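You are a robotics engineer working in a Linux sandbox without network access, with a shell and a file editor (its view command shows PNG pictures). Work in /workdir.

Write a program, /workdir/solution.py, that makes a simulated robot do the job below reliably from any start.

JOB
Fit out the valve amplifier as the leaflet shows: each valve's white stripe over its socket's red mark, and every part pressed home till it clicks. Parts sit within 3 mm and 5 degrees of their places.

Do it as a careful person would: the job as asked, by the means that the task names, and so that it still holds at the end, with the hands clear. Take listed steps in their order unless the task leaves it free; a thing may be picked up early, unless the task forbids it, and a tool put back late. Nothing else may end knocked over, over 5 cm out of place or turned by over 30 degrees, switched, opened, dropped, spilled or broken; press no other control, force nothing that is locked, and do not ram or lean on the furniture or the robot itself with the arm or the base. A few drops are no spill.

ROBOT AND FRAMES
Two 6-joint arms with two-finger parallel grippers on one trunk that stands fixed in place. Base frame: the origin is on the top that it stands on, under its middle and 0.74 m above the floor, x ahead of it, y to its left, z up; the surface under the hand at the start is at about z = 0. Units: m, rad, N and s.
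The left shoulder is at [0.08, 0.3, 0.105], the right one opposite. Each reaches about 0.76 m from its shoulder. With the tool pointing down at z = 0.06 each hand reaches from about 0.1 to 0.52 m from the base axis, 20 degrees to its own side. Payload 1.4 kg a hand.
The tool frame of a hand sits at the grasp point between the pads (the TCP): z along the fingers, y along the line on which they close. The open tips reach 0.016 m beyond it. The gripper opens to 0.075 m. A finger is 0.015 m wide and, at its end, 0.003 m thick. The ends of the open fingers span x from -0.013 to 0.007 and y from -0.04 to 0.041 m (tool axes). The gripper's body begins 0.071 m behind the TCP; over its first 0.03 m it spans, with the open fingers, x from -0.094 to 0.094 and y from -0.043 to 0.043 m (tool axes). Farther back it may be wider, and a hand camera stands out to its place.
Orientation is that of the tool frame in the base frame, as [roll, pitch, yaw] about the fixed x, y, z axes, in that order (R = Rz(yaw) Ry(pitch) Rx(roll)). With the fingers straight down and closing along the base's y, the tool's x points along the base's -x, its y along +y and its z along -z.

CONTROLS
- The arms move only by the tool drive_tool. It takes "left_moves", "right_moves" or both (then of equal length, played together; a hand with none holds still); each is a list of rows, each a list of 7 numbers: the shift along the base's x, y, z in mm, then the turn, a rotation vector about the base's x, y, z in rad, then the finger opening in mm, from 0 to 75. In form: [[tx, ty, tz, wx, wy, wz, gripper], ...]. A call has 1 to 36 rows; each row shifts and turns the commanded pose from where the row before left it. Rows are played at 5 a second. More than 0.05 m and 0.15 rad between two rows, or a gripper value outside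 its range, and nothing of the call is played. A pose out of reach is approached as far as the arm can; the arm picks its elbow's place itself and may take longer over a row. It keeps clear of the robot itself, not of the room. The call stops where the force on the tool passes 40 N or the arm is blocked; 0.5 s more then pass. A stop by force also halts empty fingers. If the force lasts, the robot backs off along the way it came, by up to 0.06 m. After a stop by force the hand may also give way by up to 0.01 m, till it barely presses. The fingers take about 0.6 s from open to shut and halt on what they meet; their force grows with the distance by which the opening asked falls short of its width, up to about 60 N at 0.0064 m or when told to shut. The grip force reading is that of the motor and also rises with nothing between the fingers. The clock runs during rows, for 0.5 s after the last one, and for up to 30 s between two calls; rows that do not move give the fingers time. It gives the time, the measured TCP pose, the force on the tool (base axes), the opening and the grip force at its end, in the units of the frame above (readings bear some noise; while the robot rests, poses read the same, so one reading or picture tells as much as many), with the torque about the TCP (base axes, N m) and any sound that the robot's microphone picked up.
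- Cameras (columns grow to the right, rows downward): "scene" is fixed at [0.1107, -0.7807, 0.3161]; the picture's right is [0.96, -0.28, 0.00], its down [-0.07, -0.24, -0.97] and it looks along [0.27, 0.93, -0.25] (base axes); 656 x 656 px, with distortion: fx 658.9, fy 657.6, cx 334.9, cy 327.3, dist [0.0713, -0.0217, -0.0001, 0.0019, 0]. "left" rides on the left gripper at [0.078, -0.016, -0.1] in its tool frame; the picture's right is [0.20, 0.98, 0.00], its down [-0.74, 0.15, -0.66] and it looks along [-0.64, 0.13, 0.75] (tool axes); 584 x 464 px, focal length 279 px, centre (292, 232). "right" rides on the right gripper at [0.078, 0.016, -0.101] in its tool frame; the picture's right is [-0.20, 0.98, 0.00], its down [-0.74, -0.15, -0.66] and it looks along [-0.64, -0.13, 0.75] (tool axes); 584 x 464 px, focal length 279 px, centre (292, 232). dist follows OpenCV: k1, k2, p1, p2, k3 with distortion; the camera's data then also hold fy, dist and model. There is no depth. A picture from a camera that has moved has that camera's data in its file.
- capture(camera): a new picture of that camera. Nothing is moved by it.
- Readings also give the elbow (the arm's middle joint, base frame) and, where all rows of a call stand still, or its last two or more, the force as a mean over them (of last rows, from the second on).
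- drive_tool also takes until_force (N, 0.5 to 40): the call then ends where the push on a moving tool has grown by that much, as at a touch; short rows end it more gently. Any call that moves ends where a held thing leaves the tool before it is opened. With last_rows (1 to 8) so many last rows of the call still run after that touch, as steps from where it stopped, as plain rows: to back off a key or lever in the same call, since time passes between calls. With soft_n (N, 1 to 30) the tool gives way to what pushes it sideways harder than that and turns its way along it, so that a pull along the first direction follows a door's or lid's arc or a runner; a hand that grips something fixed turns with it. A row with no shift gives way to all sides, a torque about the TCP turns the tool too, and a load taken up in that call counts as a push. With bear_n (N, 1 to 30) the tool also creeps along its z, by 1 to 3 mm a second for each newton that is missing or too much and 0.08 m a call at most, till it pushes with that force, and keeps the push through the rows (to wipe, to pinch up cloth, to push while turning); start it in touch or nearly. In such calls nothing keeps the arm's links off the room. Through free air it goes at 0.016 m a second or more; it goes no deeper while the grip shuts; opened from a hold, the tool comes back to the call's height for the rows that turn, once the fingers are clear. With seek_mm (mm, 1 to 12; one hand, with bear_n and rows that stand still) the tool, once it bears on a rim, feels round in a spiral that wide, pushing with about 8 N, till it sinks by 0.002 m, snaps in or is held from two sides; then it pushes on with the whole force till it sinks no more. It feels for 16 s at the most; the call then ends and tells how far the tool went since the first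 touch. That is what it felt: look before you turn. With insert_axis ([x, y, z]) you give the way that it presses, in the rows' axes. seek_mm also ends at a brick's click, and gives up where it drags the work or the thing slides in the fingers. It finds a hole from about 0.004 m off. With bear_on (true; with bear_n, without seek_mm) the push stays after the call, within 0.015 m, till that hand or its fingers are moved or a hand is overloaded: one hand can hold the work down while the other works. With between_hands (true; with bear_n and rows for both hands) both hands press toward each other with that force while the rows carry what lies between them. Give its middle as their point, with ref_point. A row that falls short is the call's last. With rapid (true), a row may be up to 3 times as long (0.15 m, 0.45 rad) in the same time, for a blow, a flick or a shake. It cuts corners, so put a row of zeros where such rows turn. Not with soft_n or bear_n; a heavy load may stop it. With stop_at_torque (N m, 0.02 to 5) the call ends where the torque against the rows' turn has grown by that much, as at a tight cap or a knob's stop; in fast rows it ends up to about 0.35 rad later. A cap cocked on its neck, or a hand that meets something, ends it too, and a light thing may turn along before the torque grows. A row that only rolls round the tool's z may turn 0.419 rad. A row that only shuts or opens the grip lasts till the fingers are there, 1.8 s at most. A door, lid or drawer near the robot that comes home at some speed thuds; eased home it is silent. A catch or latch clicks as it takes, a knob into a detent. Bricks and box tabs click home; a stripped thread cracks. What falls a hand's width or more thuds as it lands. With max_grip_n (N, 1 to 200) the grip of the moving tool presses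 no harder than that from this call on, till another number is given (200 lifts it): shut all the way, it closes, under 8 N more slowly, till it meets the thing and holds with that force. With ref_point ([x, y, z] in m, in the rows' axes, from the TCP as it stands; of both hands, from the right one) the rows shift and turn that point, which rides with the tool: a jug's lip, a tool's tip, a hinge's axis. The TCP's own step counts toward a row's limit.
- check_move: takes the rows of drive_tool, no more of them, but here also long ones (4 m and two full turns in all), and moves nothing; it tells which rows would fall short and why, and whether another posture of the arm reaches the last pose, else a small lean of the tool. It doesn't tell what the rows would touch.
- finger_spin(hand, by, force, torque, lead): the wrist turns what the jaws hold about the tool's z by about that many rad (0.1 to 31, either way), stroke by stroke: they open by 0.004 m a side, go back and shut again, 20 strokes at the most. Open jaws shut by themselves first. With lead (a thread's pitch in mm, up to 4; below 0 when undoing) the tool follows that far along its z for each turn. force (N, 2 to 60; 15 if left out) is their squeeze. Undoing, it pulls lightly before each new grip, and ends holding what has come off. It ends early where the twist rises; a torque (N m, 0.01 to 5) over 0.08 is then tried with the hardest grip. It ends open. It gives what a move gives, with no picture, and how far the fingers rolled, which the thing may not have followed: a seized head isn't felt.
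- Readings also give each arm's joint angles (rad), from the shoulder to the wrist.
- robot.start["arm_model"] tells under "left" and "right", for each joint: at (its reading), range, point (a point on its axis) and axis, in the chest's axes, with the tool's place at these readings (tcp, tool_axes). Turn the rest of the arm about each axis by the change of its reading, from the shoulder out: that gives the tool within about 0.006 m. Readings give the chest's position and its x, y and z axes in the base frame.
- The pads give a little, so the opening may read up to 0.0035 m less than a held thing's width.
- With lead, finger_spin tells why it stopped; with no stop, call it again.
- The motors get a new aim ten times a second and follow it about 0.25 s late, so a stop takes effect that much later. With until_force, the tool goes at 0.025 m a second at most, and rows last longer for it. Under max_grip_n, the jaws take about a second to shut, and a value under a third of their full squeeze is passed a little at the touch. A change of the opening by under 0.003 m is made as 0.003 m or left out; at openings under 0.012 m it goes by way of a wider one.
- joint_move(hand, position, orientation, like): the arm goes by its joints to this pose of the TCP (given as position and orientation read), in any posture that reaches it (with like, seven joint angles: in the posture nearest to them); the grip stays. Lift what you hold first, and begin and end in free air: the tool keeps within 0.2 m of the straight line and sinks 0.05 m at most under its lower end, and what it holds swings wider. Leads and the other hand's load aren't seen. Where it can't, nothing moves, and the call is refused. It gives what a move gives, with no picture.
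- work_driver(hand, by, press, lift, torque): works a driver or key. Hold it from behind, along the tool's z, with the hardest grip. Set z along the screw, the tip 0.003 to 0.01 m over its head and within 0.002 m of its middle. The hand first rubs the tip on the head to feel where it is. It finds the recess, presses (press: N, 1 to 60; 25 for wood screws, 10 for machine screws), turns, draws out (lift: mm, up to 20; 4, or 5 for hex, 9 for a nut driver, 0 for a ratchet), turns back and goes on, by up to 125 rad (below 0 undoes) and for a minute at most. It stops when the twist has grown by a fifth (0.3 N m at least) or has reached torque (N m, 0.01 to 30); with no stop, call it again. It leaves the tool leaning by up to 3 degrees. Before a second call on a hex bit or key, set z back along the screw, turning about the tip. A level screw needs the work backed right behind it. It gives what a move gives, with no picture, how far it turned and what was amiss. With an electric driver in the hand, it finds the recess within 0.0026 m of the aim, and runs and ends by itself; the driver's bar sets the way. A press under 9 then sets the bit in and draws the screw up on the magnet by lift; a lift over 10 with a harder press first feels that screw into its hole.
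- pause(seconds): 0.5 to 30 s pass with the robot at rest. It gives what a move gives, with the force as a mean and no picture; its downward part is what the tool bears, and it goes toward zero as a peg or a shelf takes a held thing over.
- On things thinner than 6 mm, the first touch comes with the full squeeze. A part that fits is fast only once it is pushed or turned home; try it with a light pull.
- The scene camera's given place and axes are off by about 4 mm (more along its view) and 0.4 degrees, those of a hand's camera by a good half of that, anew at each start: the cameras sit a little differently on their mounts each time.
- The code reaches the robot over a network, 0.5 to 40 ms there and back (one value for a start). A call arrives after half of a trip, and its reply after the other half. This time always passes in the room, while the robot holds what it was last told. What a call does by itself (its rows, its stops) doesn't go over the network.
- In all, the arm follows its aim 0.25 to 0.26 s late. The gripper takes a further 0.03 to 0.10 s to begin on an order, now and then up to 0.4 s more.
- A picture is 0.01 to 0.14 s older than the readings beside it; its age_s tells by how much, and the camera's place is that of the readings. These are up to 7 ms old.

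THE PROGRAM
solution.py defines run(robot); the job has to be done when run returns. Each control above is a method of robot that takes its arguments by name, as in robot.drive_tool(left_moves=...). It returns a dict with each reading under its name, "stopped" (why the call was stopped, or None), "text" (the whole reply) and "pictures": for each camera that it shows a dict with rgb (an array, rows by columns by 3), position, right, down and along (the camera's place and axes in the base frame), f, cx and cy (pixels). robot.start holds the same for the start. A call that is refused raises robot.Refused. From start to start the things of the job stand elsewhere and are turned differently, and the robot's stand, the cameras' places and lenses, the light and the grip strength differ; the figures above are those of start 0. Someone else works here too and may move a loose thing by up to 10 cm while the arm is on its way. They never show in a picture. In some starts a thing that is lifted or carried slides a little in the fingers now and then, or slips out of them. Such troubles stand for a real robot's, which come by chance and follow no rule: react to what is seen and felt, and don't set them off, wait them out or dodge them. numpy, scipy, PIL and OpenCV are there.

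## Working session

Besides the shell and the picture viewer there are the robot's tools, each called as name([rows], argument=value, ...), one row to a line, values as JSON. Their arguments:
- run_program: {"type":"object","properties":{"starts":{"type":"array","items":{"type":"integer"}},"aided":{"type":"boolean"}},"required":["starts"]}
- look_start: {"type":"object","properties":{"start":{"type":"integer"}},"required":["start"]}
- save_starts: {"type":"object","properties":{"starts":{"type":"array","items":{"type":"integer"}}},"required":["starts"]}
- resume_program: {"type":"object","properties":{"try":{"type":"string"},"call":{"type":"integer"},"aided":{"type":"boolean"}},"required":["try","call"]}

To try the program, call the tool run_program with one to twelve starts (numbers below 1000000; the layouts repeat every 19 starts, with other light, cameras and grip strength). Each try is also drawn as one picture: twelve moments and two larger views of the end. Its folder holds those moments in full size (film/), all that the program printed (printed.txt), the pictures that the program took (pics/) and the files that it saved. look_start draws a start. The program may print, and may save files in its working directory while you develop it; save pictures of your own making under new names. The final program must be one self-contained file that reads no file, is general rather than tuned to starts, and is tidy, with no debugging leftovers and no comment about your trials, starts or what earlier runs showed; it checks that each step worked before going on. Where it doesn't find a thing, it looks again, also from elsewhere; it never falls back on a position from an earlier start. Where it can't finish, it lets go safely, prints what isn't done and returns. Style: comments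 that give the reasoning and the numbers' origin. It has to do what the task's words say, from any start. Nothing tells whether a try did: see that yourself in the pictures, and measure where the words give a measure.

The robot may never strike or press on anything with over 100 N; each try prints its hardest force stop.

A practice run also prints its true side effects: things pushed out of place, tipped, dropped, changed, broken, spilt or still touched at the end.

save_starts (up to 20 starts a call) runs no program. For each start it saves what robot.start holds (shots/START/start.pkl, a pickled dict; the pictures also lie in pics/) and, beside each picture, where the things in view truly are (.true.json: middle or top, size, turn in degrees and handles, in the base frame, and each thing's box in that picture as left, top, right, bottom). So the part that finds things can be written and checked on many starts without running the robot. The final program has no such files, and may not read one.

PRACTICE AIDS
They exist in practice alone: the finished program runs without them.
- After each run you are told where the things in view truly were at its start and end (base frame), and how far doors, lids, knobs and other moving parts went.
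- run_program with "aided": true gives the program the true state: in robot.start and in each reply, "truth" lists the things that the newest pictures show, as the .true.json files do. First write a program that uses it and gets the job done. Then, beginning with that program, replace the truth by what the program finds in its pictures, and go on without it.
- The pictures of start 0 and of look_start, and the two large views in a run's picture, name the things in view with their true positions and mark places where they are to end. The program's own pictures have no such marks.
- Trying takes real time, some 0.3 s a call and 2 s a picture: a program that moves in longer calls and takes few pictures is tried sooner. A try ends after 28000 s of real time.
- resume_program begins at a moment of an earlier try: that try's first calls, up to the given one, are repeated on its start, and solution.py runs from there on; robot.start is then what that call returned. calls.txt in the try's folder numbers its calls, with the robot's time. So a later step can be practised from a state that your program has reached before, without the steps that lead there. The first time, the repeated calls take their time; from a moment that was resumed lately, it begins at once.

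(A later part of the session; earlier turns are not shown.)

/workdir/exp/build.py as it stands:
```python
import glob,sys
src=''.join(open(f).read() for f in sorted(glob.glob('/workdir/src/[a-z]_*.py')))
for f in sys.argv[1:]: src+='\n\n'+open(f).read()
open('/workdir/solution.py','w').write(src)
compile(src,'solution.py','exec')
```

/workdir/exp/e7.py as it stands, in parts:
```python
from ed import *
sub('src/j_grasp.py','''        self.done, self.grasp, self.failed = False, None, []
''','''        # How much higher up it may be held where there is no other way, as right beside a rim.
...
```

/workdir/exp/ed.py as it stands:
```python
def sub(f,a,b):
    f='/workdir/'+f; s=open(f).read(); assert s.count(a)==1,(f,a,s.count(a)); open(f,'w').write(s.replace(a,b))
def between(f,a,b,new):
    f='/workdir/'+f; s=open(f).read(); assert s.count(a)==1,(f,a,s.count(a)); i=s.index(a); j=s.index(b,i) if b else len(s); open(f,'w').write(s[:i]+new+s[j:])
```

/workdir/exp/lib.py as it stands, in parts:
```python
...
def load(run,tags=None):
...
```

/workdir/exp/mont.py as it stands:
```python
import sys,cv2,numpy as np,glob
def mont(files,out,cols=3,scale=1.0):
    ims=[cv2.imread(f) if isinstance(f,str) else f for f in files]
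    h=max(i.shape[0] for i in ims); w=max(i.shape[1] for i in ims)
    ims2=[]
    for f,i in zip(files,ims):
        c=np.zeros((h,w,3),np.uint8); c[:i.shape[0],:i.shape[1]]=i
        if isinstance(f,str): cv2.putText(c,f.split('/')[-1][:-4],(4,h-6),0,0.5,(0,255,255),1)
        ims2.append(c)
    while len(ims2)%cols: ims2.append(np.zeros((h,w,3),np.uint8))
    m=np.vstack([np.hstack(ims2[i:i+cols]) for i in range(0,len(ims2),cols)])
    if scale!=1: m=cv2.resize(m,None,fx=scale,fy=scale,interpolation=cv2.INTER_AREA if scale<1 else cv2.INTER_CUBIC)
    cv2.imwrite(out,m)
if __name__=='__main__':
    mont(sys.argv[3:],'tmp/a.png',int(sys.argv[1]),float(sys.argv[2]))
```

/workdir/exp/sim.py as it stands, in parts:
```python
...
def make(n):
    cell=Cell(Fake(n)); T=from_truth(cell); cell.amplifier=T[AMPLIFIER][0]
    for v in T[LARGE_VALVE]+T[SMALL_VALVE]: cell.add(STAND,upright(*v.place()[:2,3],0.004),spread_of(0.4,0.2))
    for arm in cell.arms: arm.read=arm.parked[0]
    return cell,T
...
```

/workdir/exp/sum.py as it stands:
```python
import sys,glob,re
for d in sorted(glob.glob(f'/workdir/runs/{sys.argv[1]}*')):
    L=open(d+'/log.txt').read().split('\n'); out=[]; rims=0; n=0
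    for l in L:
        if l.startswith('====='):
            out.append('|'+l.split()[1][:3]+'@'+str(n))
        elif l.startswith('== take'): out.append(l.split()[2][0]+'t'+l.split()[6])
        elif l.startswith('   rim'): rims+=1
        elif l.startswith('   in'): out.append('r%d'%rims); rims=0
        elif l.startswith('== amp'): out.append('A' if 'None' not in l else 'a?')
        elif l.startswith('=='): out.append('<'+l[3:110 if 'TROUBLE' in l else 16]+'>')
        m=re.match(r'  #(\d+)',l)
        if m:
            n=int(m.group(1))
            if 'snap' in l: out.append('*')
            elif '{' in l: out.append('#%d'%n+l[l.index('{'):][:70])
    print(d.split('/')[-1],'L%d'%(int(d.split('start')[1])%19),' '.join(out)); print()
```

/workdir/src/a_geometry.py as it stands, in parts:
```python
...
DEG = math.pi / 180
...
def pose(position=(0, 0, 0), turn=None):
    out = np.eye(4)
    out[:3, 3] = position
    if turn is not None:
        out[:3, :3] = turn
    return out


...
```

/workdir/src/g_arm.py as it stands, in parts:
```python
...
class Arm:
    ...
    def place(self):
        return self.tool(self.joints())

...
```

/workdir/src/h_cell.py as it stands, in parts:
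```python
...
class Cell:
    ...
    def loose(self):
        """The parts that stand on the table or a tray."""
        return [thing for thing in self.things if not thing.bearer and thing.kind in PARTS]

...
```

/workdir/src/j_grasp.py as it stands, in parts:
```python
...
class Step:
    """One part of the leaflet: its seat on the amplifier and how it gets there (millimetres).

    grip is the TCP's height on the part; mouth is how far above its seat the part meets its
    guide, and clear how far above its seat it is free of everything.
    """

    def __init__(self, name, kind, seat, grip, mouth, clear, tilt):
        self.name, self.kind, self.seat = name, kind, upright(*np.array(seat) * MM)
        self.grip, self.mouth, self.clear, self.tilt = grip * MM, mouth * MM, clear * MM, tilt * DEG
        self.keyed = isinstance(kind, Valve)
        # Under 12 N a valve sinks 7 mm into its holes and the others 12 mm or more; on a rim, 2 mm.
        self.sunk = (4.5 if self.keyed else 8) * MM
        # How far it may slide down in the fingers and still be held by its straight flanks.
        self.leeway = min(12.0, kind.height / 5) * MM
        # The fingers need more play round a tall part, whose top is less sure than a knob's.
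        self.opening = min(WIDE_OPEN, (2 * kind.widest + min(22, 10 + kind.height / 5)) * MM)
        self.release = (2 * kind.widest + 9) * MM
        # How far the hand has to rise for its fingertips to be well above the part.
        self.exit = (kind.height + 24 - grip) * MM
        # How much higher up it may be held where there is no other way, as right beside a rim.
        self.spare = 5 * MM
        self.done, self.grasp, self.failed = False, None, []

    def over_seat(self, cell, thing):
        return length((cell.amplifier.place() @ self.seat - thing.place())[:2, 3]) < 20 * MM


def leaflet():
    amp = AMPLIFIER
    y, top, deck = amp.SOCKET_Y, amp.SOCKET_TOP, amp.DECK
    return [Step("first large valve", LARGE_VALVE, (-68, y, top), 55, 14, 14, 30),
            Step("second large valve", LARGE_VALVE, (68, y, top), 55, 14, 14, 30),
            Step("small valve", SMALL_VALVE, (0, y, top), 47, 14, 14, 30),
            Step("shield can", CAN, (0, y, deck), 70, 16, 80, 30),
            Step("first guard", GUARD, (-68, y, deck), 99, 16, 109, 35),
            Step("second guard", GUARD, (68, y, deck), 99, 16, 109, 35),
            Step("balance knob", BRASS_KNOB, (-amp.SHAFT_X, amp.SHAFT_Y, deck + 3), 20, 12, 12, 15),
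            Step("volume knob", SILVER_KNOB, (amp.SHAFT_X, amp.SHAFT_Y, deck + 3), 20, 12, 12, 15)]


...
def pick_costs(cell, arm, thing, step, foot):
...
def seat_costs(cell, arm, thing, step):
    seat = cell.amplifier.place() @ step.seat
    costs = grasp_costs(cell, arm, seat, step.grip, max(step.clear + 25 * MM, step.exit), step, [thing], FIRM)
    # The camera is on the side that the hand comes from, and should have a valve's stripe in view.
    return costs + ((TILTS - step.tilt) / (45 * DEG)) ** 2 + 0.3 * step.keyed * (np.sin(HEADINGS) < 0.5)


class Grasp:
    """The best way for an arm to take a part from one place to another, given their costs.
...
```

```bash
cd /workdir && cat > exp/slides.py <<'E'
from lib import *
import glob,pickle,re
from scipy.spatial.transform import Rotation as R
# For every picture taken by a hand that holds a part: where the part's true centre is in the (read) tool frame; report jumps
for run in sorted(glob.glob('/workdir/runs/0[23]*')):
    try: pics=pickle.load(open(run+'/log.pkl','rb'))
    except Exception: continue
    prev={}
    for item in pics:
        if len(item)<4: break
        n,cam,reply,last=item
        if 'truth' not in reply: break
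        w=last[cam+'_gripper_width']; f=last[cam+'_finger_force']
        tool=pose(last[cam+'_position'],R.from_euler('xyz',last[cam+'_orientation']).as_matrix())
        c=[t for t in reply['truth'] if t['name'] in('large valve','small valve','valve guard','shield can','balance knob','volume knob')]
        if not c: continue
        if f<15 or w<0.01: prev.pop(cam,None); continue
        t=min(c,key=lambda t:np.hypot(*(np.array(t['centre'][:2])-tool[:2,3]))+0.3*abs(t['foot_top_z'][1]-tool[2,3]))
        top=(t['foot_top_z'][1]-tool[2,3])*1e3
        prev.setdefault(cam,[]).append((n,t['name'],top))
        nominal={'large valve':38,'small valve':17,'valve guard':17,'shield can':16,'balance knob':0,'volume knob':0}[t['name']]
        L=prev[cam]
        if (len(L)==1 and top<nominal-9) or (len(L)>1 and L[-2][1]==t['name'] and top<L[-2][2]-5): print(run[14:],n,t['name'],len(L),'top over TCP %.0f (nominal %d)'%(top,nominal),['%.0f'%x[2] for x in L[-3:]],'tilt',t['tilt'])
E
cd exp && timeout 550 python3 slides.py
```

```text
025_start100 122 small valve 1 top over TCP 2 (nominal 17) ['2'] tilt 1
025_start100 160 shield can 2 top over TCP 10 (nominal 16) ['18', '10'] tilt 1
025_start98 286 valve guard 1 top over TCP 3 (nominal 17) ['3'] tilt 2
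025_start98 363 volume knob 1 top over TCP -10 (nominal 0) ['-10'] tilt 0
026_start114 180 valve guard 2 top over TCP 13 (nominal 17) ['20', '13'] tilt 1
026_start115 86 large valve 2 top over TCP 33 (nominal 38) ['39', '33'] tilt 1
026_start116 194 shield can 1 top over TCP 5 (nominal 16) ['5'] tilt 1
026_start116 224 valve guard 1 top over TCP 4 (nominal 17) ['4'] tilt 1
026_start116 256 valve guard 1 top over TCP 4 (nominal 17) ['4'] tilt 1
026_start119 120 small valve 1 top over TCP 1 (nominal 17) ['1'] tilt 0
026_start119 226 valve guard 2 top over TCP 11 (nominal 17) ['19', '11'] tilt 1
026_start122 259 balance knob 2 top over TCP -1 (nominal 0) ['7', '-1'] tilt 1
029_start115 92 large valve 2 top over TCP 32 (nominal 38) ['39', '32'] tilt 1
029_start115 262 valve guard 1 top over TCP 8 (nominal 17) ['8'] tilt 2
029_start123 68 large valve 2 top over TCP 29 (nominal 38) ['40', '29'] tilt 0
029_start123 106 large valve 2 top over TCP 27 (nominal 38) ['39', '27'] tilt 1
029_start123 145 small valve 2 top over TCP 9 (nominal 17) ['17', '9'] tilt 1
029_start123 283 balance knob 2 top over TCP -7 (nominal 0) ['-1', '-7'] tilt 1
029_start125 116 small valve 1 top over TCP 5 (nominal 17) ['5'] tilt 1
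030_start115 86 large valve 2 top over TCP 32 (nominal 38) ['39', '32'] tilt 1
030_start115 355 valve guard 1 top over TCP 5 (nominal 17) ['5'] tilt 2
030_start119 151 small valve 1 top over TCP 2 (nominal 17) ['2'] tilt 1
030_start119 219 valve guard 2 top over TCP 12 (nominal 17) ['18', '12'] tilt 1
030_start119 250 valve guard 2 top over TCP 10 (nominal 17) ['17', '10'] tilt 1
030_start126 168 shield can 2 top over TCP 4 (nominal 16) ['13', '4'] tilt 2
030_start126 201 valve guard 1 top over TCP 1 (nominal 17) ['1'] tilt 1
030_start126 239 valve guard 2 top over TCP 4 (nominal 17) ['12', '4'] tilt 1
033_start128 317 balance knob 2 top over TCP -2 (nominal 0) ['4', '-2'] tilt 1
033_start129 157 shield can 2 top over TCP 13 (nominal 16) ['18', '13'] tilt 1
033_start129 233 valve guard 2 top over TCP 15 (nominal 17) ['20', '15'] tilt 1
033_start130 135 shield can 1 top over TCP -7 (nominal 16) ['-7'] tilt 1
033_start131 331 volume knob 2 top over TCP -5 (nominal 0) ['0', '-5'] tilt 1
033_start132 183 valve guard 1 top over TCP 6 (nominal 17) ['6'] tilt 1
033_start132 302 volume knob 2 top over TCP -8 (nominal 0) ['-1', '-8'] tilt 1
033_start134 100 large valve 2 top over TCP 33 (nominal 38) ['40', '33'] tilt 1
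033_start134 194 valve guard 2 top over TCP 9 (nominal 17) ['15', '9'] tilt 1
034_start135 164 small valve 2 top over TCP 11 (nominal 17) ['16', '11'] tilt 2
034_start135 189 shield can 1 top over TCP 5 (nominal 16) ['5'] tilt 1
034_start135 222 valve guard 1 top over TCP 5 (nominal 17) ['5'] tilt 1
034_start135 259 valve guard 1 top over TCP 7 (nominal 17) ['7'] tilt 1
034_start136 213 valve guard 1 top over TCP 6 (nominal 17) ['6'] tilt 1
034_start136 255 valve guard 1 top over TCP 7 (nominal 17) ['7'] tilt 2
034_start137 354 volume knob 2 top over TCP -12 (nominal 0) ['-2', '-12'] tilt 2
034_start138 159 small valve 1 top over TCP 4 (nominal 17) ['4'] tilt 1
034_start138 233 valve guard 2 top over TCP 11 (nominal 17) ['17', '11'] tilt 1
034_start138 267 valve guard 2 top over TCP 11 (nominal 17) ['18', '11'] tilt 1
034_start138 344 volume knob 2 top over TCP -4 (nominal 0) ['3', '-4'] tilt 2
035_start141 265 balance knob 2 top over TCP -5 (nominal 0) ['1', '-5'] tilt 0
035_start142 49 large valve 2 top over TCP 28 (nominal 38) ['39', '28'] tilt 0
035_start142 82 large valve 2 top over TCP 28 (nominal 38) ['41', '28'] tilt 1
035_start142 117 small valve 2 top over TCP 9 (nominal 17) ['17', '9'] tilt 1
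035_start142 261 balance knob 2 top over TCP -7 (nominal 0) ['-1', '-7'] tilt 2
035_start144 107 small valve 1 top over TCP 8 (nominal 17) ['8'] tilt 0
035_start145 157 shield can 2 top over TCP 4 (nominal 16) ['12', '4'] tilt 2
035_start145 190 valve guard 2 top over TCP 3 (nominal 17) ['11', '3'] tilt 1
035_start145 227 valve guard 2 top over TCP 6 (nominal 17) ['14', '6'] tilt 1
035_start145 298 volume knob 1 top over TCP -9 (nominal 0) ['-9'] tilt 1
036_start141 248 balance knob 2 top over TCP -2 (nominal 0) ['6', '-2'] tilt 0
036_start141 362 volume knob 2 top over TCP -4 (nominal 0) ['6', '-4'] tilt 1
036_start149 323 volume knob 2 top over TCP -2 (nominal 0) ['4', '-2'] tilt 3
036_start149 453 volume knob 11 top over TCP -6 (nominal 0) ['-1', '-1', '-6'] tilt 5
036_start154 192 shield can 1 top over TCP 4 (nominal 16) ['4'] tilt 1
036_start154 223 valve guard 1 top over TCP 7 (nominal 17) ['7'] tilt 1
036_start154 259 valve guard 1 top over TCP 4 (nominal 17) ['4'] tilt 1
037_start150 193 shield can 1 top over TCP -7 (nominal 16) ['-7'] tilt 1
037_start150 452 volume knob 2 top over TCP -3 (nominal 0) ['3', '-3'] tilt 2
037_start151 183 valve guard 1 top over TCP 5 (nominal 17) ['5'] tilt 1
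037_start151 372 volume knob 2 top over TCP -8 (nominal 0) ['-2', '-8'] tilt 1
037_start155 191 shield can 1 top over TCP 7 (nominal 16) ['7'] tilt 1
037_start155 224 valve guard 1 top over TCP 7 (nominal 17) ['7'] tilt 2
038_start192 197 shield can 1 top over TCP 1 (nominal 16) ['1'] tilt 1
038_start192 232 valve guard 1 top over TCP 6 (nominal 17) ['6'] tilt 1
038_start192 266 valve guard 1 top over TCP 3 (nominal 17) ['3'] tilt 2
038_start198 320 volume knob 2 top over TCP -1 (nominal 0) ['4', '-1'] tilt 1
038_start207 296 volume knob 2 top over TCP -2 (nominal 0) ['3', '-2'] tilt 0
038_start208 188 valve guard 2 top over TCP 2 (nominal 17) ['8', '2'] tilt 0
038_start208 304 volume knob 2 top over TCP -12 (nominal 0) ['-4', '-12'] tilt 2
038_start208 332 volume knob 1 top over TCP -10 (nominal 0) ['-10'] tilt 1
```

```bash
cd /workdir && for s in 039_start1004 040_start1008; do ls runs/$s/pics/*.png | xargs -n1 basename | sed 's/.png//;s/_left/L/;s/_right/R/' | tr '\n' ' ' | cut -c150-; echo; done
```

```text
 109R 124L 127L 133L 139L 140R 143L 144R 163R 166R 172R 176R 177L 182R 183L 199R 203R 210R 215R 216L 223R 224L 239R 242R 248R 253R 266R 268R 271L 275R 278L 280L 285R 288R 292R 296R 297L 304R 305L 326L 330L 334L 339L 340R 343L 344R 361R 364R 367R 372R 376R 381R 390R 395L 400R 403L 405L 408L 413L 419L 425L 426R 433L 434R 

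 085L 086R 089L 090R 106L 109L 114L 119L 120R 125L 126R 143L 146L 150L 155L 156R 159L 160R 175R 179R 183R 188R 204L 206L 210R 212R 214R 218L 221R 224L 228R 230R 232R 236L 238L 241L 246L 252L 256L 257R 260L 261R 277R 281R 285R 289R 290L 297R 298L 314R 317R 323R 328R 329L 336R 337L 358L 361L 370L 375L 376R 383L 384R 402R 408R 413R 418R 419L 426R 427L 
```

```bash
cd /workdir && python3 - <<'E'
import sys; sys.path.insert(0,'exp')
from mont import *
a='runs/039_start1004/pics/'; b='runs/040_start1008/pics/'
fs=[a+'242_right.png',a+'248_right.png',a+'253_right.png',b+'179_right.png',b+'183_right.png',b+'188_right.png']
ims=[np.ascontiguousarray(((cv2.imread(f)[::-1,::-1]/255)**0.7*255).astype(np.uint8)) for f in fs]
mont(ims,'tmp/a.png',3,0.8)
E
```

```text
(no output)
```

View /workdir/tmp/a.png

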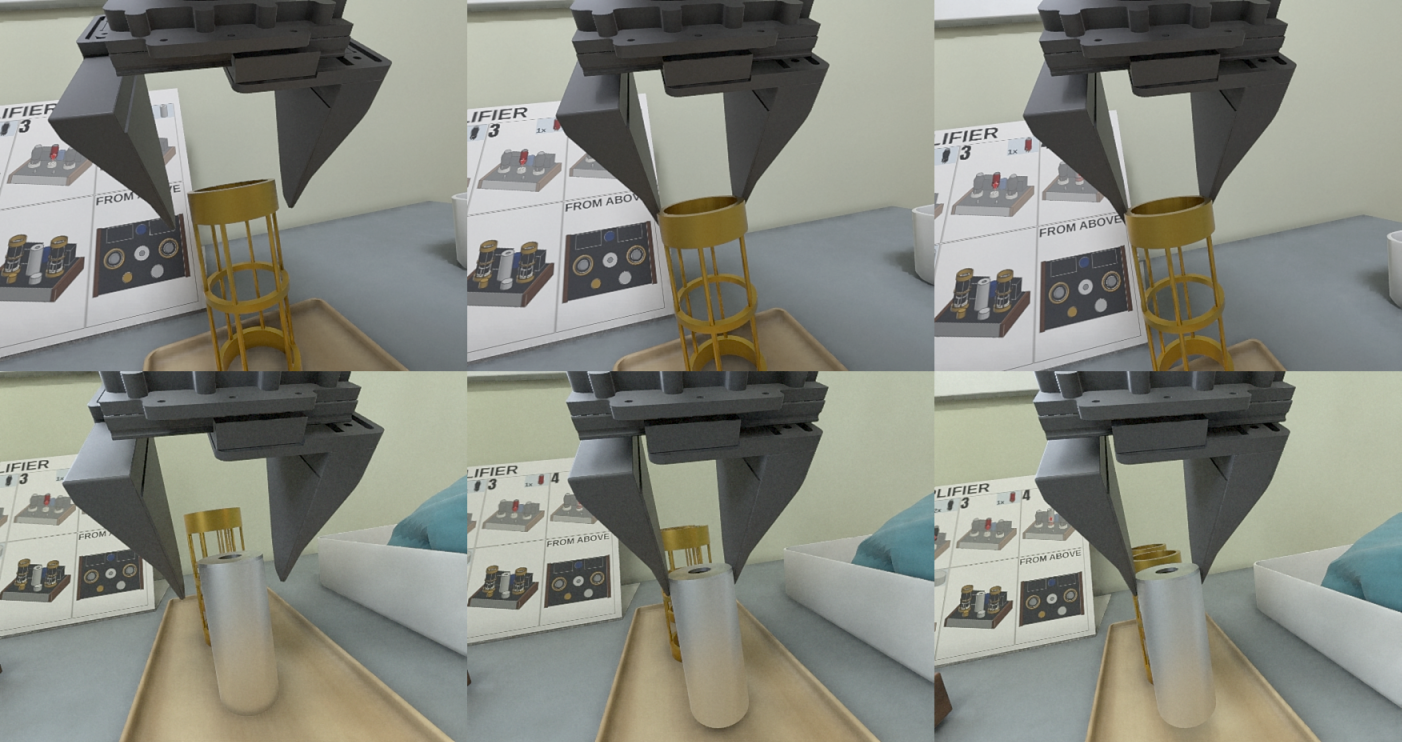

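```bash
cd /workdir/exp && cat lib.py | head -20; cat sim4.py | head -50
```

```text
import glob,sys,pickle
sys.path.insert(0,'/workdir/exp')
from mont import mont
for _f in sorted(glob.glob('/workdir/src/[a-z]_*.py')):
    exec(compile(open(_f).read(),_f,'exec'))
np.set_printoptions(precision=3,suppress=True,linewidth=200)
def overlay(picture,items,S=2,crop=None,flip=False,gamma=0.7):
    im=cv2.resize(((picture.rgb[...,::-1]/255)**gamma*255).astype(np.uint8),None,fx=S,fy=S,interpolation=cv2.INTER_CUBIC)
    allp=[]
    for table,place in items:
        s=EdgeSearch(picture,table,place,3)
        if not len(s.points): continue
        gap,tr=s.pull(s.shift(place),0.8)
        for p,t in zip(s.pixels,tr):
            cv2.circle(im,tuple(np.rint(((p+0.5)*S-0.5)*8).astype(int)),8,(0,255,0) if t>0.6 else (0,0,255),-1,cv2.LINE_AA,3)
        allp.append(s.pixels)
    if crop is True and allp:
        p=np.vstack(allp); lo=np.maximum(p.min(0)-12,0); hi=p.max(0)+12; crop=(*lo,*hi)
    if crop not in (None,True):
        x0,y0,x1,y1=[int(c*S) for c in crop]; im=im[y0:y1,x0:x1]
from sim import *
import lib,time,json
rng=np.random.default_rng(int(sys.argv[1]))
for n in range(int(sys.argv[1]),19,4):
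    cell,T=make(n); t0=time.time()
    seen={}
    for f in glob.glob(f'/workdir/shots/{n}/**/*.true.json',recursive=True):
        d=json.load(open(f)); d=d if isinstance(d,list) else d.get('things',d)
        for t in d: seen[t['name']]=t
    tr=[cell.add(kind,upright(*seen[k]['centre'][:2],0,seen[k]['yaw']*DEG),spread_of(1,0.2)) for k,kind in (('guard tray',TRAY),('valve tray',TRAY),('washing basket',BASKET))]
    steps=leaflet()
    for step in steps[:7]:
        th=[t for t in cell.loose() if t.kind is step.kind]
        if th: th[0].bearer=cell.amplifier; th[0].own.value=step.seat
    step=steps[7]; th=cell.loose()[0]; out=[]
    box_=Solid(raised(tr[0].place(),-0.1),TRAY.half*MM,0.2)
    for _ in range(12):
        while True:
            p=np.r_[rng.uniform([0.15,-0.42],[0.33,-0.08]),0.008]
            d=min(s.distance(p) for t in cell.things if t is not th for s in t.solids())
            if 0.0155<d<0.03 and min(s.distance(p) for s in tr[2].solids())>0.035: break
        th.own.value=pose([*p[:2],0.004*(box_.distance(p)<0)])
        picks={a:pick_costs(cell,a,th,step,th.place()) for a in cell.arms}
        m=min(c.min() for c in picks.values())
        if m>3:
            keep=cell.things; cell.things=[t for t in keep if t not in tr]
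            c=pick_costs(cell,cell.arms[1],th,step,th.place()); cell.things=keep
            print('   without trays',p,c.min(),[(round(t/DEG),round(h/DEG)) for t,h in zip(TILTS[np.isfinite(c)],HEADINGS[np.isfinite(c)])][:30])
        out.append('%.1f'%m+(str(np.rint(apply(inverse(tr[0].place()),p)[:2]*1e3)) if m>2 else ''))
    print(n,' '.join(out),flush=True)
```

```bash
cd /workdir/exp && cat sim.py | head -30; cat > sim5.py <<'E'
from sim import *
for n in range(int(sys.argv[1]),19,2):
    out=[]
    for deeper in (0,0.012):
        cell,T=make(n); steps=leaflet(); row=[]
        for i,step in enumerate(steps[:6]):
            things=sorted([t for t in cell.loose() if t.kind is step.kind],key=lambda t:t.place()[0,3]); th=things[0]
            if i>=3:
                step.grip-=deeper; step.exit+=deeper
                g=min((Grasp(a,pick_costs(cell,a,th,step,th.place()),seat_costs(cell,a,th,step),False) for a in cell.arms),key=lambda g:g.cost)
                row.append('%s%3.0f %.2f'%(g.arm.side[0],g.tilt/DEG,g.cost))
            th.bearer=cell.amplifier; th.own.value=step.seat
        out.append(' | '.join(row))
    print('%2d'%n,'   ==>   '.join(out),flush=True)
E
(OMP_NUM_THREADS=1 timeout 500 python3 sim5.py 0 > ../tmp/s0.txt 2>&1 & OMP_NUM_THREADS=1 timeout 500 python3 sim5.py 1 > ../tmp/s1.txt 2>&1; wait); sort -n ../tmp/s0.txt ../tmp/s1.txt
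```

```text
from lib import *
from t2 import truth
def say(*a): print(*a)
_d=open('/workdir/exp/dev.py').read(); exec(_d[_d.index('U6='):_d.index('#HOOKS')])
class Fake:
    def __init__(s,n):
        s.start=pickle.load(open(f'/workdir/shots/{n}/start.pkl','rb')); s.truth=truth(n)
        if not any(t['name']=='balance knob' for t in s.truth):
            v=[t for t in s.truth if t['name']=='small valve'][0]; a=(v['yaw']+90)*DEG
            s.truth.append(dict(name='balance knob',centre=[v['centre'][0]-0.075*math.cos(a),v['centre'][1]-0.075*math.sin(a),0.014],foot_top_z=[0.004,0.024],yaw=0))
def make(n):
    cell=Cell(Fake(n)); T=from_truth(cell); cell.amplifier=T[AMPLIFIER][0]
    for v in T[LARGE_VALVE]+T[SMALL_VALVE]: cell.add(STAND,upright(*v.place()[:2,3],0.004),spread_of(0.4,0.2))
    for arm in cell.arms: arm.read=arm.parked[0]
    return cell,T
if __name__=='__main__':
  import time,lib
  for n in range(int(sys.argv[1]),19,2):
    cell,T=make(n); out=[]; t=time.time()
    def twist(cell,v,step,angle,g): out.append('tw%d'%round(angle/DEG)); v.own.value=v.own.value@upright(0,0,0,angle)
    def relay(cell,thing,step,picks,seats):
        out.append('relay(%.1f %.1f)'%(min(p.min() for p in picks.values()),min(p.min() for p in seats.values()))); thing.own.value=pose([0.14,-0.05,0])
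    lib.twist=twist; lib.relay=relay
    for step in leaflet():
        try: thing,g=choose(cell,step)
        except Trouble as e: out.append(str(e)); continue
        arm=g.arm; helper=cell.other(arm); seat=cell.amplifier.place()@step.seat
        goals=np.array([pose(seat[:3,3]+(step.grip+h)*UP,tool_turn(g.put_heading+yaw_of(seat),g.tilt)) for h in (step.clear+0.03,0,step.mouth+0.004)])
        v=side_view(cell,helper,thing,raised(seat,step.mouth+0.004),arm.solve(goals)[0])
        gap=Room(cell,arm,step.release,[thing],seat[:3,3]).gap(arm.solve(goals)[0]).min()
 0 r 40 1.78 | r 45 1.30 | r 45 1.30   ==>   r 40 1.78 | r 45 1.30 | r 45 1.30
 1 r 40 1.78 | r 55 1.42 | r 45 1.30   ==>   l 45 1.85 | r 55 1.42 | r 45 1.30
 2 r 40 1.78 | r 45 1.30 | r 45 1.30   ==>   r 40 1.78 | r 45 1.30 | r 45 1.30
 3 l 45 1.83 | r 50 1.34 | l 60 1.57   ==>   l 45 1.85 | r 45 1.30 | l 60 1.57
 4 r 40 1.78 | r 45 1.30 | r 45 1.30   ==>   r 40 1.78 | r 45 1.30 | r 45 1.30
 5 r 40 1.78 | r 50 1.34 | r 45 1.30   ==>   r 40 1.78 | r 45 1.30 | r 45 1.30
 6 l 45 1.80 | l 50 1.34 | r 45 1.30   ==>   l 40 1.86 | l 50 1.34 | r 45 1.30
 7 l 40 1.90 | l 50 1.34 | r 45 1.30   ==>   l 35 3.01 | l 50 1.34 | r 45 1.30
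 8 r 40 1.78 | r 45 1.30 | r 45 1.30   ==>   r 40 1.78 | r 45 1.30 | r 45 1.30
 9 r 40 1.78 | r 45 1.30 | r 45 1.30   ==>   r 40 1.78 | r 45 1.30 | r 45 1.30
10 r 40 1.78 | r 45 1.30 | r 45 1.30   ==>   r 40 1.78 | r 45 1.30 | r 45 1.30
11 r 40 1.78 | r 45 1.30 | r 45 1.30   ==>   r 30 1.84 | r 45 1.30 | r 45 1.30
12 r 50 1.88 | r 60 1.54 | r 55 1.42   ==>   r 50 1.88 | r 60 1.54 | r 50 1.34
13 r 40 1.78 | r 45 1.30 | r 45 1.30   ==>   r 40 1.78 | r 45 1.30 | r 45 1.30
14 r 40 1.78 | r 45 1.30 | r 45 1.30   ==>   r 30 1.84 | r 45 1.30 | r 45 1.30
15 r 40 1.78 | r 45 1.30 | r 50 1.34   ==>   r 40 1.78 | r 45 1.30 | r 50 1.34
16 r 40 1.78 | r 45 1.30 | r 45 1.30   ==>   r 40 1.78 | r 45 1.30 | r 45 1.30
17 r 40 1.78 | r 45 1.30 | r 45 1.30   ==>   r 40 1.78 | r 45 1.30 | r 45 1.30
18 r 40 1.78 | r 55 1.42 | r 45 1.30   ==>   r 30 1.84 | r 50 1.34 | r 45 1.30
```

```bash
cd /workdir/exp && python3 - <<'E'
from ed import *
sub('src/j_grasp.py','(0, y, deck), 70, 16, 80, 30)','(0, y, deck), 63, 16, 80, 30)')
sub('src/j_grasp.py','(-68, y, deck), 99, 16, 109, 35)','(-68, y, deck), 87, 16, 109, 35)')
sub('src/j_grasp.py','(68, y, deck), 99, 16, 109, 35)','(68, y, deck), 87, 16, 109, 35)')
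sub('src/j_grasp.py','''def leaflet():
''','''def leaflet():
    """The steps in their order. A valve is held by the widest part of its glass, the others about
    as low as their neighbours leave room for, so that one that slides stays between the pads."""
''')
sub('src/j_grasp.py','''    guide, and clear how far above its seat it is free of everything.
''','''    guide, and clear how far above its seat it is free of everything. tilt is the hand's lean, in
    degrees, at which its camera has the part's foot in view.
''')
E
cd .. && python3 exp/build.py exp/dev.py; python3 -c "print([s%19 for s in (1004,2002,1008,220,223,212)])"
```

```text
[16, 7, 1, 11, 14, 3]
```

run_program(starts=[1004,2002,1008,220,223,212], aided=true)

```text
start 1004: the program ran to its end; ended at 728 s after 358 calls; force stops 0; side effects: none; picture: runs/042_start1004/film.png
truly, at the start (base frame, m): valve amplifier middle [0.348, 0.042, 0.048], turned -34.0 degrees; large valve middle [0.464, 0.283, 0.059], turned -85.0 degrees; large valve middle [0.394, 0.277, 0.059], turned -85.0 degrees; small valve middle [0.324, 0.271, 0.044], turned -85.0 degrees; shield can middle [0.305, -0.215, 0.047], turned -84.0 degrees; valve guard middle [0.459, -0.198, 0.062], turned -84.0 degrees; valve guard middle [0.38, -0.207, 0.062], turned -84.0 degrees; volume knob middle [0.251, -0.271, 0.014], turned -65.0 degrees; balance knob middle [0.249, 0.265, 0.014], turned -85.0 degrees; valve tray middle [0.359, 0.274, 0.01], turned -85.0 degrees; guard tray middle [0.35, -0.21, 0.007], turned -84.0 degrees; teal t-shirt middle [0.369, -0.532, 0.05], its own corners (two of the hem, then the upper outer ends) [[0.326, -0.63, 0.006], [0.345, -0.598, 0.005], [0.409, -0.628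, 0.035], [0.394, -0.628, 0.008]], the middle of its top edge [0.391, -0.473, 0.083], 12% lying open; washing basket middle [0.375, -0.528, 0.035], turned 180.0 degrees; amplifier leaflet middle [0.632, 0.042, 0.133], turned -89.0 degrees
truly, at the end (base frame, m): valve amplifier middle [0.348, 0.042, 0.048], turned -34.0 degrees; large valve middle [0.401, 0.0, 0.102], turned -34.0 degrees; large valve middle [0.29, 0.078, 0.102], turned -34.0 degrees; small valve middle [0.346, 0.039, 0.087], turned -34.0 degrees; shield can middle [0.345, 0.039, 0.089], turned -28.0 degrees; valve guard middle [0.401, 0.0, 0.104], turned -58.0 degrees; valve guard middle [0.289, 0.077, 0.104], turned -28.0 degrees; volume knob middle [0.346, -0.025, 0.059], turned -9.0 degrees; balance knob middle [0.286, 0.016, 0.059], turned 141.0 degrees; teal t-shirt middle [0.369, -0.532, 0.05], its own corners (two of the hem, then the upper outer ends) [[0.326, -0.63, 0.006], [0.345, -0.598, 0.005], [0.409, -0.628, 0.035], [0.394, -0.628, 0.008]], the middle of its top edge [0.391, -0.473, 0.083], 12% lying open; washing basket middle [0.375, -0.528, 0.035], turned 180.0 degrees; valve tray middle [0.359, 0.274, 0.01], turned -85.0 degrees; guard tray middle [0.35, -0.21, 0.007], turned -84.0 degrees
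Looking again, since the silver knob is not where it was.
All parts have clicked home.

start 2002: the program ran to its end; ended at 627 s after 315 calls; force stops 0; side effects: none; picture: runs/042_start2002/film.png
truly, at the start (base frame, m): valve amplifier middle [0.32, 0.173, 0.048], turned -102.0 degrees; large valve middle [0.467, 0.398, 0.059], turned -90.0 degrees; large valve middle [0.397, 0.398, 0.059], turned -90.0 degrees; small valve middle [0.327, 0.398, 0.044], turned -90.0 degrees; shield can middle [0.325, -0.145, 0.047], turned -90.0 degrees; valve guard middle [0.48, -0.145, 0.062], turned -90.0 degrees; valve guard middle [0.4, -0.145, 0.062], turned -90.0 degrees; volume knob middle [0.129, -0.158, 0.01], turned 112.0 degrees; balance knob middle [0.252, 0.399, 0.014], turned -90.0 degrees; teal t-shirt middle [0.369, -0.432, 0.05], its own corners (two of the hem, then the upper outer ends) [[0.326, -0.53, 0.006], [0.345, -0.498, 0.005], [0.409, -0.528, 0.035], [0.394, -0.528, 0.008]], the middle of its top edge [0.391, -0.373, 0.083], 12% lying open; washing basket middle [0.375, -0.428, 0.035], turned 180.0 degrees; guard tray middle [0.37, -0.145, 0.007], turned -90.0 degrees; valve tray middle [0.362, 0.398, 0.01], turned -90.0 degrees
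truly, at the end (base frame, m): valve amplifier middle [0.32, 0.173, 0.048], turned -103.0 degrees; large valve middle [0.302, 0.108, 0.102], turned -103.0 degrees; large valve middle [0.331, 0.241, 0.102], turned -103.0 degrees; small valve middle [0.317, 0.174, 0.087], turned -102.0 degrees; shield can middle [0.316, 0.174, 0.089], turned -143.0 degrees; valve guard middle [0.302, 0.108, 0.104], turned -63.0 degrees; valve guard middle [0.331, 0.241, 0.104], turned -17.0 degrees; volume knob middle [0.258, 0.15, 0.059], turned -80.0 degrees; balance knob middle [0.273, 0.221, 0.059], turned 129.0 degrees; teal t-shirt middle [0.369, -0.432, 0.05], its own corners (two of the hem, then the upper outer ends) [[0.326, -0.53, 0.006], [0.345, -0.498, 0.005], [0.409, -0.528, 0.035], [0.394, -0.528, 0.008]], the middle of its top edge [0.391, -0.373, 0.083], 12% lying open; washing basket middle [0.375, -0.428, 0.035], turned 180.0 degrees; valve tray middle [0.362, 0.398, 0.01], turned -90.0 degrees; guard tray middle [0.37, -0.145, 0.007], turned -90.0 degrees
All parts have clicked home.

start 1008: the program ran to its end; ended at 200 s after 63 calls; force stops 0; side effects: none; picture: runs/042_start1008/film.png
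truly, at the start (base frame, m): valve amplifier middle [0.246, 0.15, 0.048], turned -90.0 degrees; large valve middle [0.371, 0.4, 0.059], turned -89.0 degrees; large valve middle [0.301, 0.399, 0.059], turned -89.0 degrees; small valve middle [0.231, 0.398, 0.044], turned -89.0 degrees; shield can middle [0.245, -0.171, 0.047], turned -88.0 degrees; valve guard middle [0.4, -0.167, 0.062], turned -88.0 degrees; valve guard middle [0.32, -0.169, 0.062], turned -88.0 degrees; volume knob middle [-0.036, -0.147, 0.01], turned 61.0 degrees; balance knob middle [0.156, 0.397, 0.014], turned -89.0 degrees; teal t-shirt middle [0.269, -0.432, 0.05], its own corners (two of the hem, then the upper outer ends) [[0.226, -0.53, 0.006], [0.245, -0.498, 0.005], [0.309, -0.528, 0.035], [0.294, -0.528, 0.008]], the middle of its top edge [0.291, -0.373, 0.083], 12% lying open; guard tray middle [0.29, -0.17, 0.007], turned -88.0 degrees; washing basket middle [0.275, -0.428, 0.035], turned 180.0 degrees; valve tray middle [0.266, 0.399, 0.01], turned -89.0 degrees; amplifier leaflet middle [0.529, 0.132, 0.133], turned -91.0 degrees
truly, at the end (base frame, m): valve amplifier middle [0.246, 0.15, 0.048], turned -90.0 degrees; large valve middle [0.371, 0.4, 0.059], turned -89.0 degrees; large valve middle [0.301, 0.399, 0.059], turned -89.0 degrees; small valve middle [0.231, 0.398, 0.044], turned -89.0 degrees; shield can middle [0.245, -0.171, 0.047], turned -88.0 degrees; valve guard middle [0.4, -0.167, 0.062], turned -88.0 degrees; valve guard middle [0.32, -0.169, 0.062], turned -88.0 degrees; volume knob middle [-0.036, -0.147, 0.01], turned 61.0 degrees; balance knob middle [0.156, 0.397, 0.014], turned -89.0 degrees; valve tray middle [0.266, 0.399, 0.01], turned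 -89.0 degrees; guard tray middle [0.29, -0.17, 0.007], turned -88.0 degrees; amplifier leaflet middle [0.529, 0.132, 0.133], turned -91.0 degrees; teal t-shirt middle [0.269, -0.432, 0.05], its own corners (two of the hem, then the upper outer ends) [[0.226, -0.53, 0.006], [0.245, -0.498, 0.005], [0.309, -0.528, 0.035], [0.294, -0.528, 0.008]], the middle of its top edge [0.291, -0.373, 0.083], 12% lying open; washing basket middle [0.275, -0.428, 0.035], turned 180.0 degrees
QUIT 'the stripe of a small valve is not to be seen'

start 220: the program ran to its end; ended at 661 s after 311 calls; force stops 0; side effects: none; picture: runs/042_start220/film.png
truly, at the start (base frame, m): valve amplifier middle [0.284, -0.011, 0.048], turned -130.0 degrees; large valve middle [0.445, 0.267, 0.059], turned -93.0 degrees; large valve middle [0.375, 0.27, 0.059], turned -93.0 degrees; small valve middle [0.305, 0.274, 0.044], turned -93.0 degrees; shield can middle [0.325, -0.287, 0.047], turned -85.0 degrees; valve guard middle [0.48, -0.275, 0.062], turned -85.0 degrees; valve guard middle [0.4, -0.281, 0.062], turned -85.0 degrees; volume knob middle [0.263, -0.32, 0.014], turned -51.0 degrees; balance knob middle [0.23, 0.278, 0.014], turned -93.0 degrees; valve tray middle [0.34, 0.272, 0.01], turned -93.0 degrees; guard tray middle [0.37, -0.284, 0.007], turned -85.0 degrees; teal t-shirt middle [0.369, -0.532, 0.05], its own corners (two of the hem, then the upper outer ends) [[0.326, -0.63, 0.006], [0.345, -0.598, 0.005], [0.409, -0.628, 0.035], [0.394, -0.628, 0.008]], the middle of its top edge [0.391, -0.473, 0.083], 12% lying open; washing basket middle [0.375, -0.528, 0.035], turned 180.0 degrees; amplifier leaflet middle [0.608, 0.026, 0.133],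 turned -90.0 degrees
truly, at the end (base frame, m): valve amplifier middle [0.284, -0.011, 0.048], turned -130.0 degrees; large valve middle [0.237, -0.06, 0.102], turned -130.0 degrees; large valve middle [0.325, 0.044, 0.102], turned -130.0 degrees; small valve middle [0.282, -0.008, 0.087], turned -130.0 degrees; shield can middle [0.281, -0.008, 0.089], turned -24.0 degrees; valve guard middle [0.237, -0.06, 0.104], turned 15.0 degrees; valve guard middle [0.325, 0.044, 0.104], turned 15.0 degrees; volume knob middle [0.218, -0.002, 0.059], turned 58.0 degrees; balance knob middle [0.265, 0.053, 0.059], turned 97.0 degrees; teal t-shirt middle [0.369, -0.532, 0.05], its own corners (two of the hem, then the upper outer ends) [[0.326, -0.63, 0.006], [0.345, -0.598, 0.005], [0.409, -0.628, 0.035], [0.394, -0.628, 0.008]], the middle of its top edge [0.391, -0.473, 0.083], 12% lying open; valve tray middle [0.34, 0.272, 0.01], turned -93.0 degrees; washing basket middle [0.375, -0.528, 0.035], turned 180.0 degrees; guard tray middle [0.37, -0.284, 0.007], turned -85.0 degrees
All parts have clicked home.

start 223: the program ran to its end; ended at 779 s after 387 calls; force stops 0; side effects: none; picture: runs/042_start223/film.png
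truly, at the start (base frame, m): valve amplifier middle [0.31, 0.006, 0.048], turned 71.0 degrees; large valve middle [0.459, 0.29, 0.059], turned -95.0 degrees; large valve middle [0.39, 0.296, 0.059], turned -95.0 degrees; small valve middle [0.32, 0.302, 0.044], turned -95.0 degrees; shield can middle [0.353, -0.275, 0.047], turned -91.0 degrees; valve guard middle [0.508, -0.279, 0.062], turned -91.0 degrees; valve guard middle [0.428, -0.277, 0.062], turned -91.0 degrees; volume knob middle [0.196, -0.292, 0.01], turned 128.0 degrees; balance knob middle [0.245, 0.308, 0.014], turned -95.0 degrees; valve tray middle [0.355, 0.299, 0.01], turned -95.0 degrees; guard tray middle [0.398, -0.276, 0.007], turned -91.0 degrees; teal t-shirt middle [0.369, -0.532, 0.05], its own corners (two of the hem, then the upper outer ends) [[0.326, -0.63, 0.006], [0.345, -0.598, 0.005], [0.409, -0.628, 0.035], [0.394, -0.628, 0.008]], the middle of its top edge [0.391, -0.473, 0.083], 12% lying open; washing basket middle [0.375, -0.528, 0.035], turned 180.0 degrees; amplifier leaflet middle [0.627, 0.05, 0.133], turned -89.0 degrees
truly, at the end (base frame, m): valve amplifier middle [0.31, 0.006, 0.048], turned 71.0 degrees; large valve middle [0.336, 0.069, 0.102], turned 71.0 degrees; large valve middle [0.291, -0.06, 0.102], turned 71.0 degrees; small valve middle [0.313, 0.005, 0.087], turned 71.0 degrees; shield can middle [0.313, 0.004, 0.089], turned -41.0 degrees; valve guard middle [0.336, 0.069, 0.104], turned -70.0 degrees; valve guard middle [0.291, -0.06, 0.104], turned -31.0 degrees; volume knob middle [0.374, 0.021, 0.059], turned -12.0 degrees; balance knob middle [0.351, -0.047, 0.059], turned -115.0 degrees; teal t-shirt middle [0.369, -0.532, 0.05], its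 own corners (two of the hem, then the upper outer ends) [[0.326, -0.63, 0.006], [0.345, -0.598, 0.005], [0.409, -0.628, 0.035], [0.394, -0.628, 0.008]], the middle of its top edge [0.391, -0.473, 0.083], 12% lying open; valve tray middle [0.354, 0.299, 0.01], turned -95.0 degrees; washing basket middle [0.375, -0.528, 0.035], turned 180.0 degrees; guard tray middle [0.398, -0.276, 0.007], turned -91.0 degrees
All parts have clicked home.

start 212: the program ran to its end; ended at 835 s after 376 calls; force stops 0; side effects: none; picture: runs/042_start212/film.png
truly, at the start (base frame, m): valve amplifier middle [0.391, 0.152, 0.048], turned 80.0 degrees; large valve middle [0.454, 0.404, 0.059], turned -89.0 degrees; large valve middle [0.384, 0.403, 0.059], turned -89.0 degrees; small valve middle [0.314, 0.401, 0.044], turned -89.0 degrees; shield can middle [0.308, -0.174, 0.047], turned -92.0 degrees; valve guard middle [0.463, -0.179, 0.062], turned -92.0 degrees; valve guard middle [0.383, -0.176, 0.062], turned -92.0 degrees; volume knob middle [0.237, -0.204, 0.014], turned -82.0 degrees; balance knob middle [0.239, 0.399, 0.014], turned -89.0 degrees; teal t-shirt middle [0.369, -0.432, 0.05], its own corners (two of the hem, then the upper outer ends) [[0.326, -0.53, 0.006], [0.345, -0.498, 0.005], [0.409, -0.528, 0.035], [0.394, -0.528, 0.008]], the middle of its top edge [0.391, -0.373, 0.083], 12% lying open; washing basket middle [0.375, -0.428, 0.035], turned 180.0 degrees; guard tray middle [0.353, -0.175, 0.007], turned -92.0 degrees; valve tray middle [0.349, 0.402, 0.01], turned -89.0 degrees
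truly, at the end (base frame, m): valve amplifier middle [0.403, 0.165, 0.048], turned 87.0 degrees; large valve middle [0.411, 0.234, 0.108], turned 87.0 degrees; large valve middle [0.403, 0.097, 0.102], turned 87.0 degrees; shield can middle [0.407, 0.165, 0.089], turned 6.0 degrees; valve guard middle [0.411, 0.233, 0.105], turned -33.0 degrees; valve guard middle [0.403, 0.097, 0.104], turned -58.0 degrees; balance knob middle [0.238, 0.399, 0.014], turned -89.0 degrees; teal t-shirt middle [0.369, -0.432, 0.05], its own corners (two of the hem, then the upper outer ends) [[0.326, -0.53, 0.006], [0.345, -0.498, 0.005], [0.409, -0.528, 0.035], [0.394, -0.528, 0.008]], the middle of its top edge [0.391, -0.373, 0.083], 12% lying open; washing basket middle [0.375, -0.428, 0.035], turned 180.0 degrees; valve tray middle [0.348, 0.401, 0.01], turned -89.0 degrees; guard tray middle [0.353, -0.176, 0.007], turned -92.0 degrees
Looking again, since the shield can has slid in the fingers.
Looking again, since the left arm stopped: stopped in row 10 (left hand): the held thing left the tool; the commanded pose is now the measured one.
Looking again, since the left arm stopped: joint 4 at its end (1 is at the shoulder).
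QUIT 'the left arm stopped: joint 4 at its end (1 is at the shoulder)'
```

```bash
cd /workdir && python3 exp/sum.py 042 | cut -c1-420; grep -n "TROUBLE\|=====" runs/042_start212/log.txt | cut -c1-260
```

```text
042_start1004 L16 A <trays tray ['> <trays washing> |fir@33 lt40 r0 * |sec@68 lt40 r0 * |sma@101 lt25 r0 * |shi@131 rt40 r0 * |fir@162 rt45 r0 * |sec@193 rt45 r2 * |bal@236 lt0 r6 * |vol@288 <relay spots 1> rt20 <TROUBLE ('the silver knob is not where it was',) ['run', 'fit_part', 'choose', 'relay', 'take', 'check']> <trays tray ['> <trays washing> |vol@317 lt40 r0 * <cpu 174 334>

042_start1008 L1 A <TROUBLE ('the stripe of a small valve is not to be seen',) ['run', 'survey', 'stripe']> <cpu 85 381>

042_start2002 L7 A <trays tray ['> <trays washing> |fir@35 lt30 r0 * |sec@64 lt30 r0 * |sma@97 lt30 r0 * |shi@131 lt35 r0 * |fir@163 lt50 r0 * |sec@199 rt45 r0 * |bal@236 lt-15 r1 * |vol@273 lt-15 r0 * <cpu 144 345>

042_start212 L3 A <trays tray ['> <trays washing> |fir@41 lt50 r0 * |sec@79 <twist -110.0> lt30 lt30 r0 * |sma@140 lt25 r1 * |shi@178 lt45 <TROUBLE ('the shield can has slid in the fingers',) ['run', 'fit_part', 'take', 'check_hold']> <trays tray ['> <trays washing> |shi@235 lt60 r0 * |fir@269 lt50 r0 * |sec@308 lt60 r0 * |bal@347 lt5 #349{'heard': 'pop'} #350{'stopped': 'stopped in row 10 (left hand): the held thing

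042_start220 L11 A <trays tray ['> <trays washing> |fir@46 lt30 r0 * |sec@74 lt30 r0 * |sma@107 lt45 r0 * |shi@140 rt35 r0 * |fir@170 rt45 r0 * |sec@206 rt45 r0 * |bal@241 lt-15 r0 * |vol@271 rt0 r1 * <cpu 171 388>

042_start223 L14 A <trays tray ['> <trays washing> |fir@40 lt50 r0 * |sec@74 <twist -90.0> lt30 lt30 r1 * |sma@142 lt30 r1 * |shi@179 rt35 r1 * |fir@213 rt40 r0 * |sec@247 rt45 r0 * |bal@285 <relay spots 1> lt0 rt0 r1 * |vol@351 rt-15 * r0 <cpu 175 369>

120:===== first large valve t=159
167:===== second large valve t=241
242:===== small valve t=343
297:===== shield can t=412
317:== TROUBLE ('the shield can has slid in the fingers',) ['run', 'fit_part', 'take', 'check_hold']
405:===== shield can t=558
455:===== first guard t=623
509:===== second guard t=687
564:===== balance knob t=748
569:== TROUBLE ('the left arm stopped: stopped in row 10 (left hand): the held thing left the tool; the commanded pose is now the measured one',) ['run', 'fit_part', 'take', 'travel', 'follow', 'move']
603:== TROUBLE ('the left arm stopped: joint 4 at its end (1 is at the shoulder)',) ['run', 'survey', 'part', 'look_at', 'park', 'travel', 'follow', 'move']
605:== TROUBLE ('the left arm stopped: joint 4 at its end (1 is at the shoulder)',) ['run', 'survey', 'park', 'travel', 'follow', 'move']
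```

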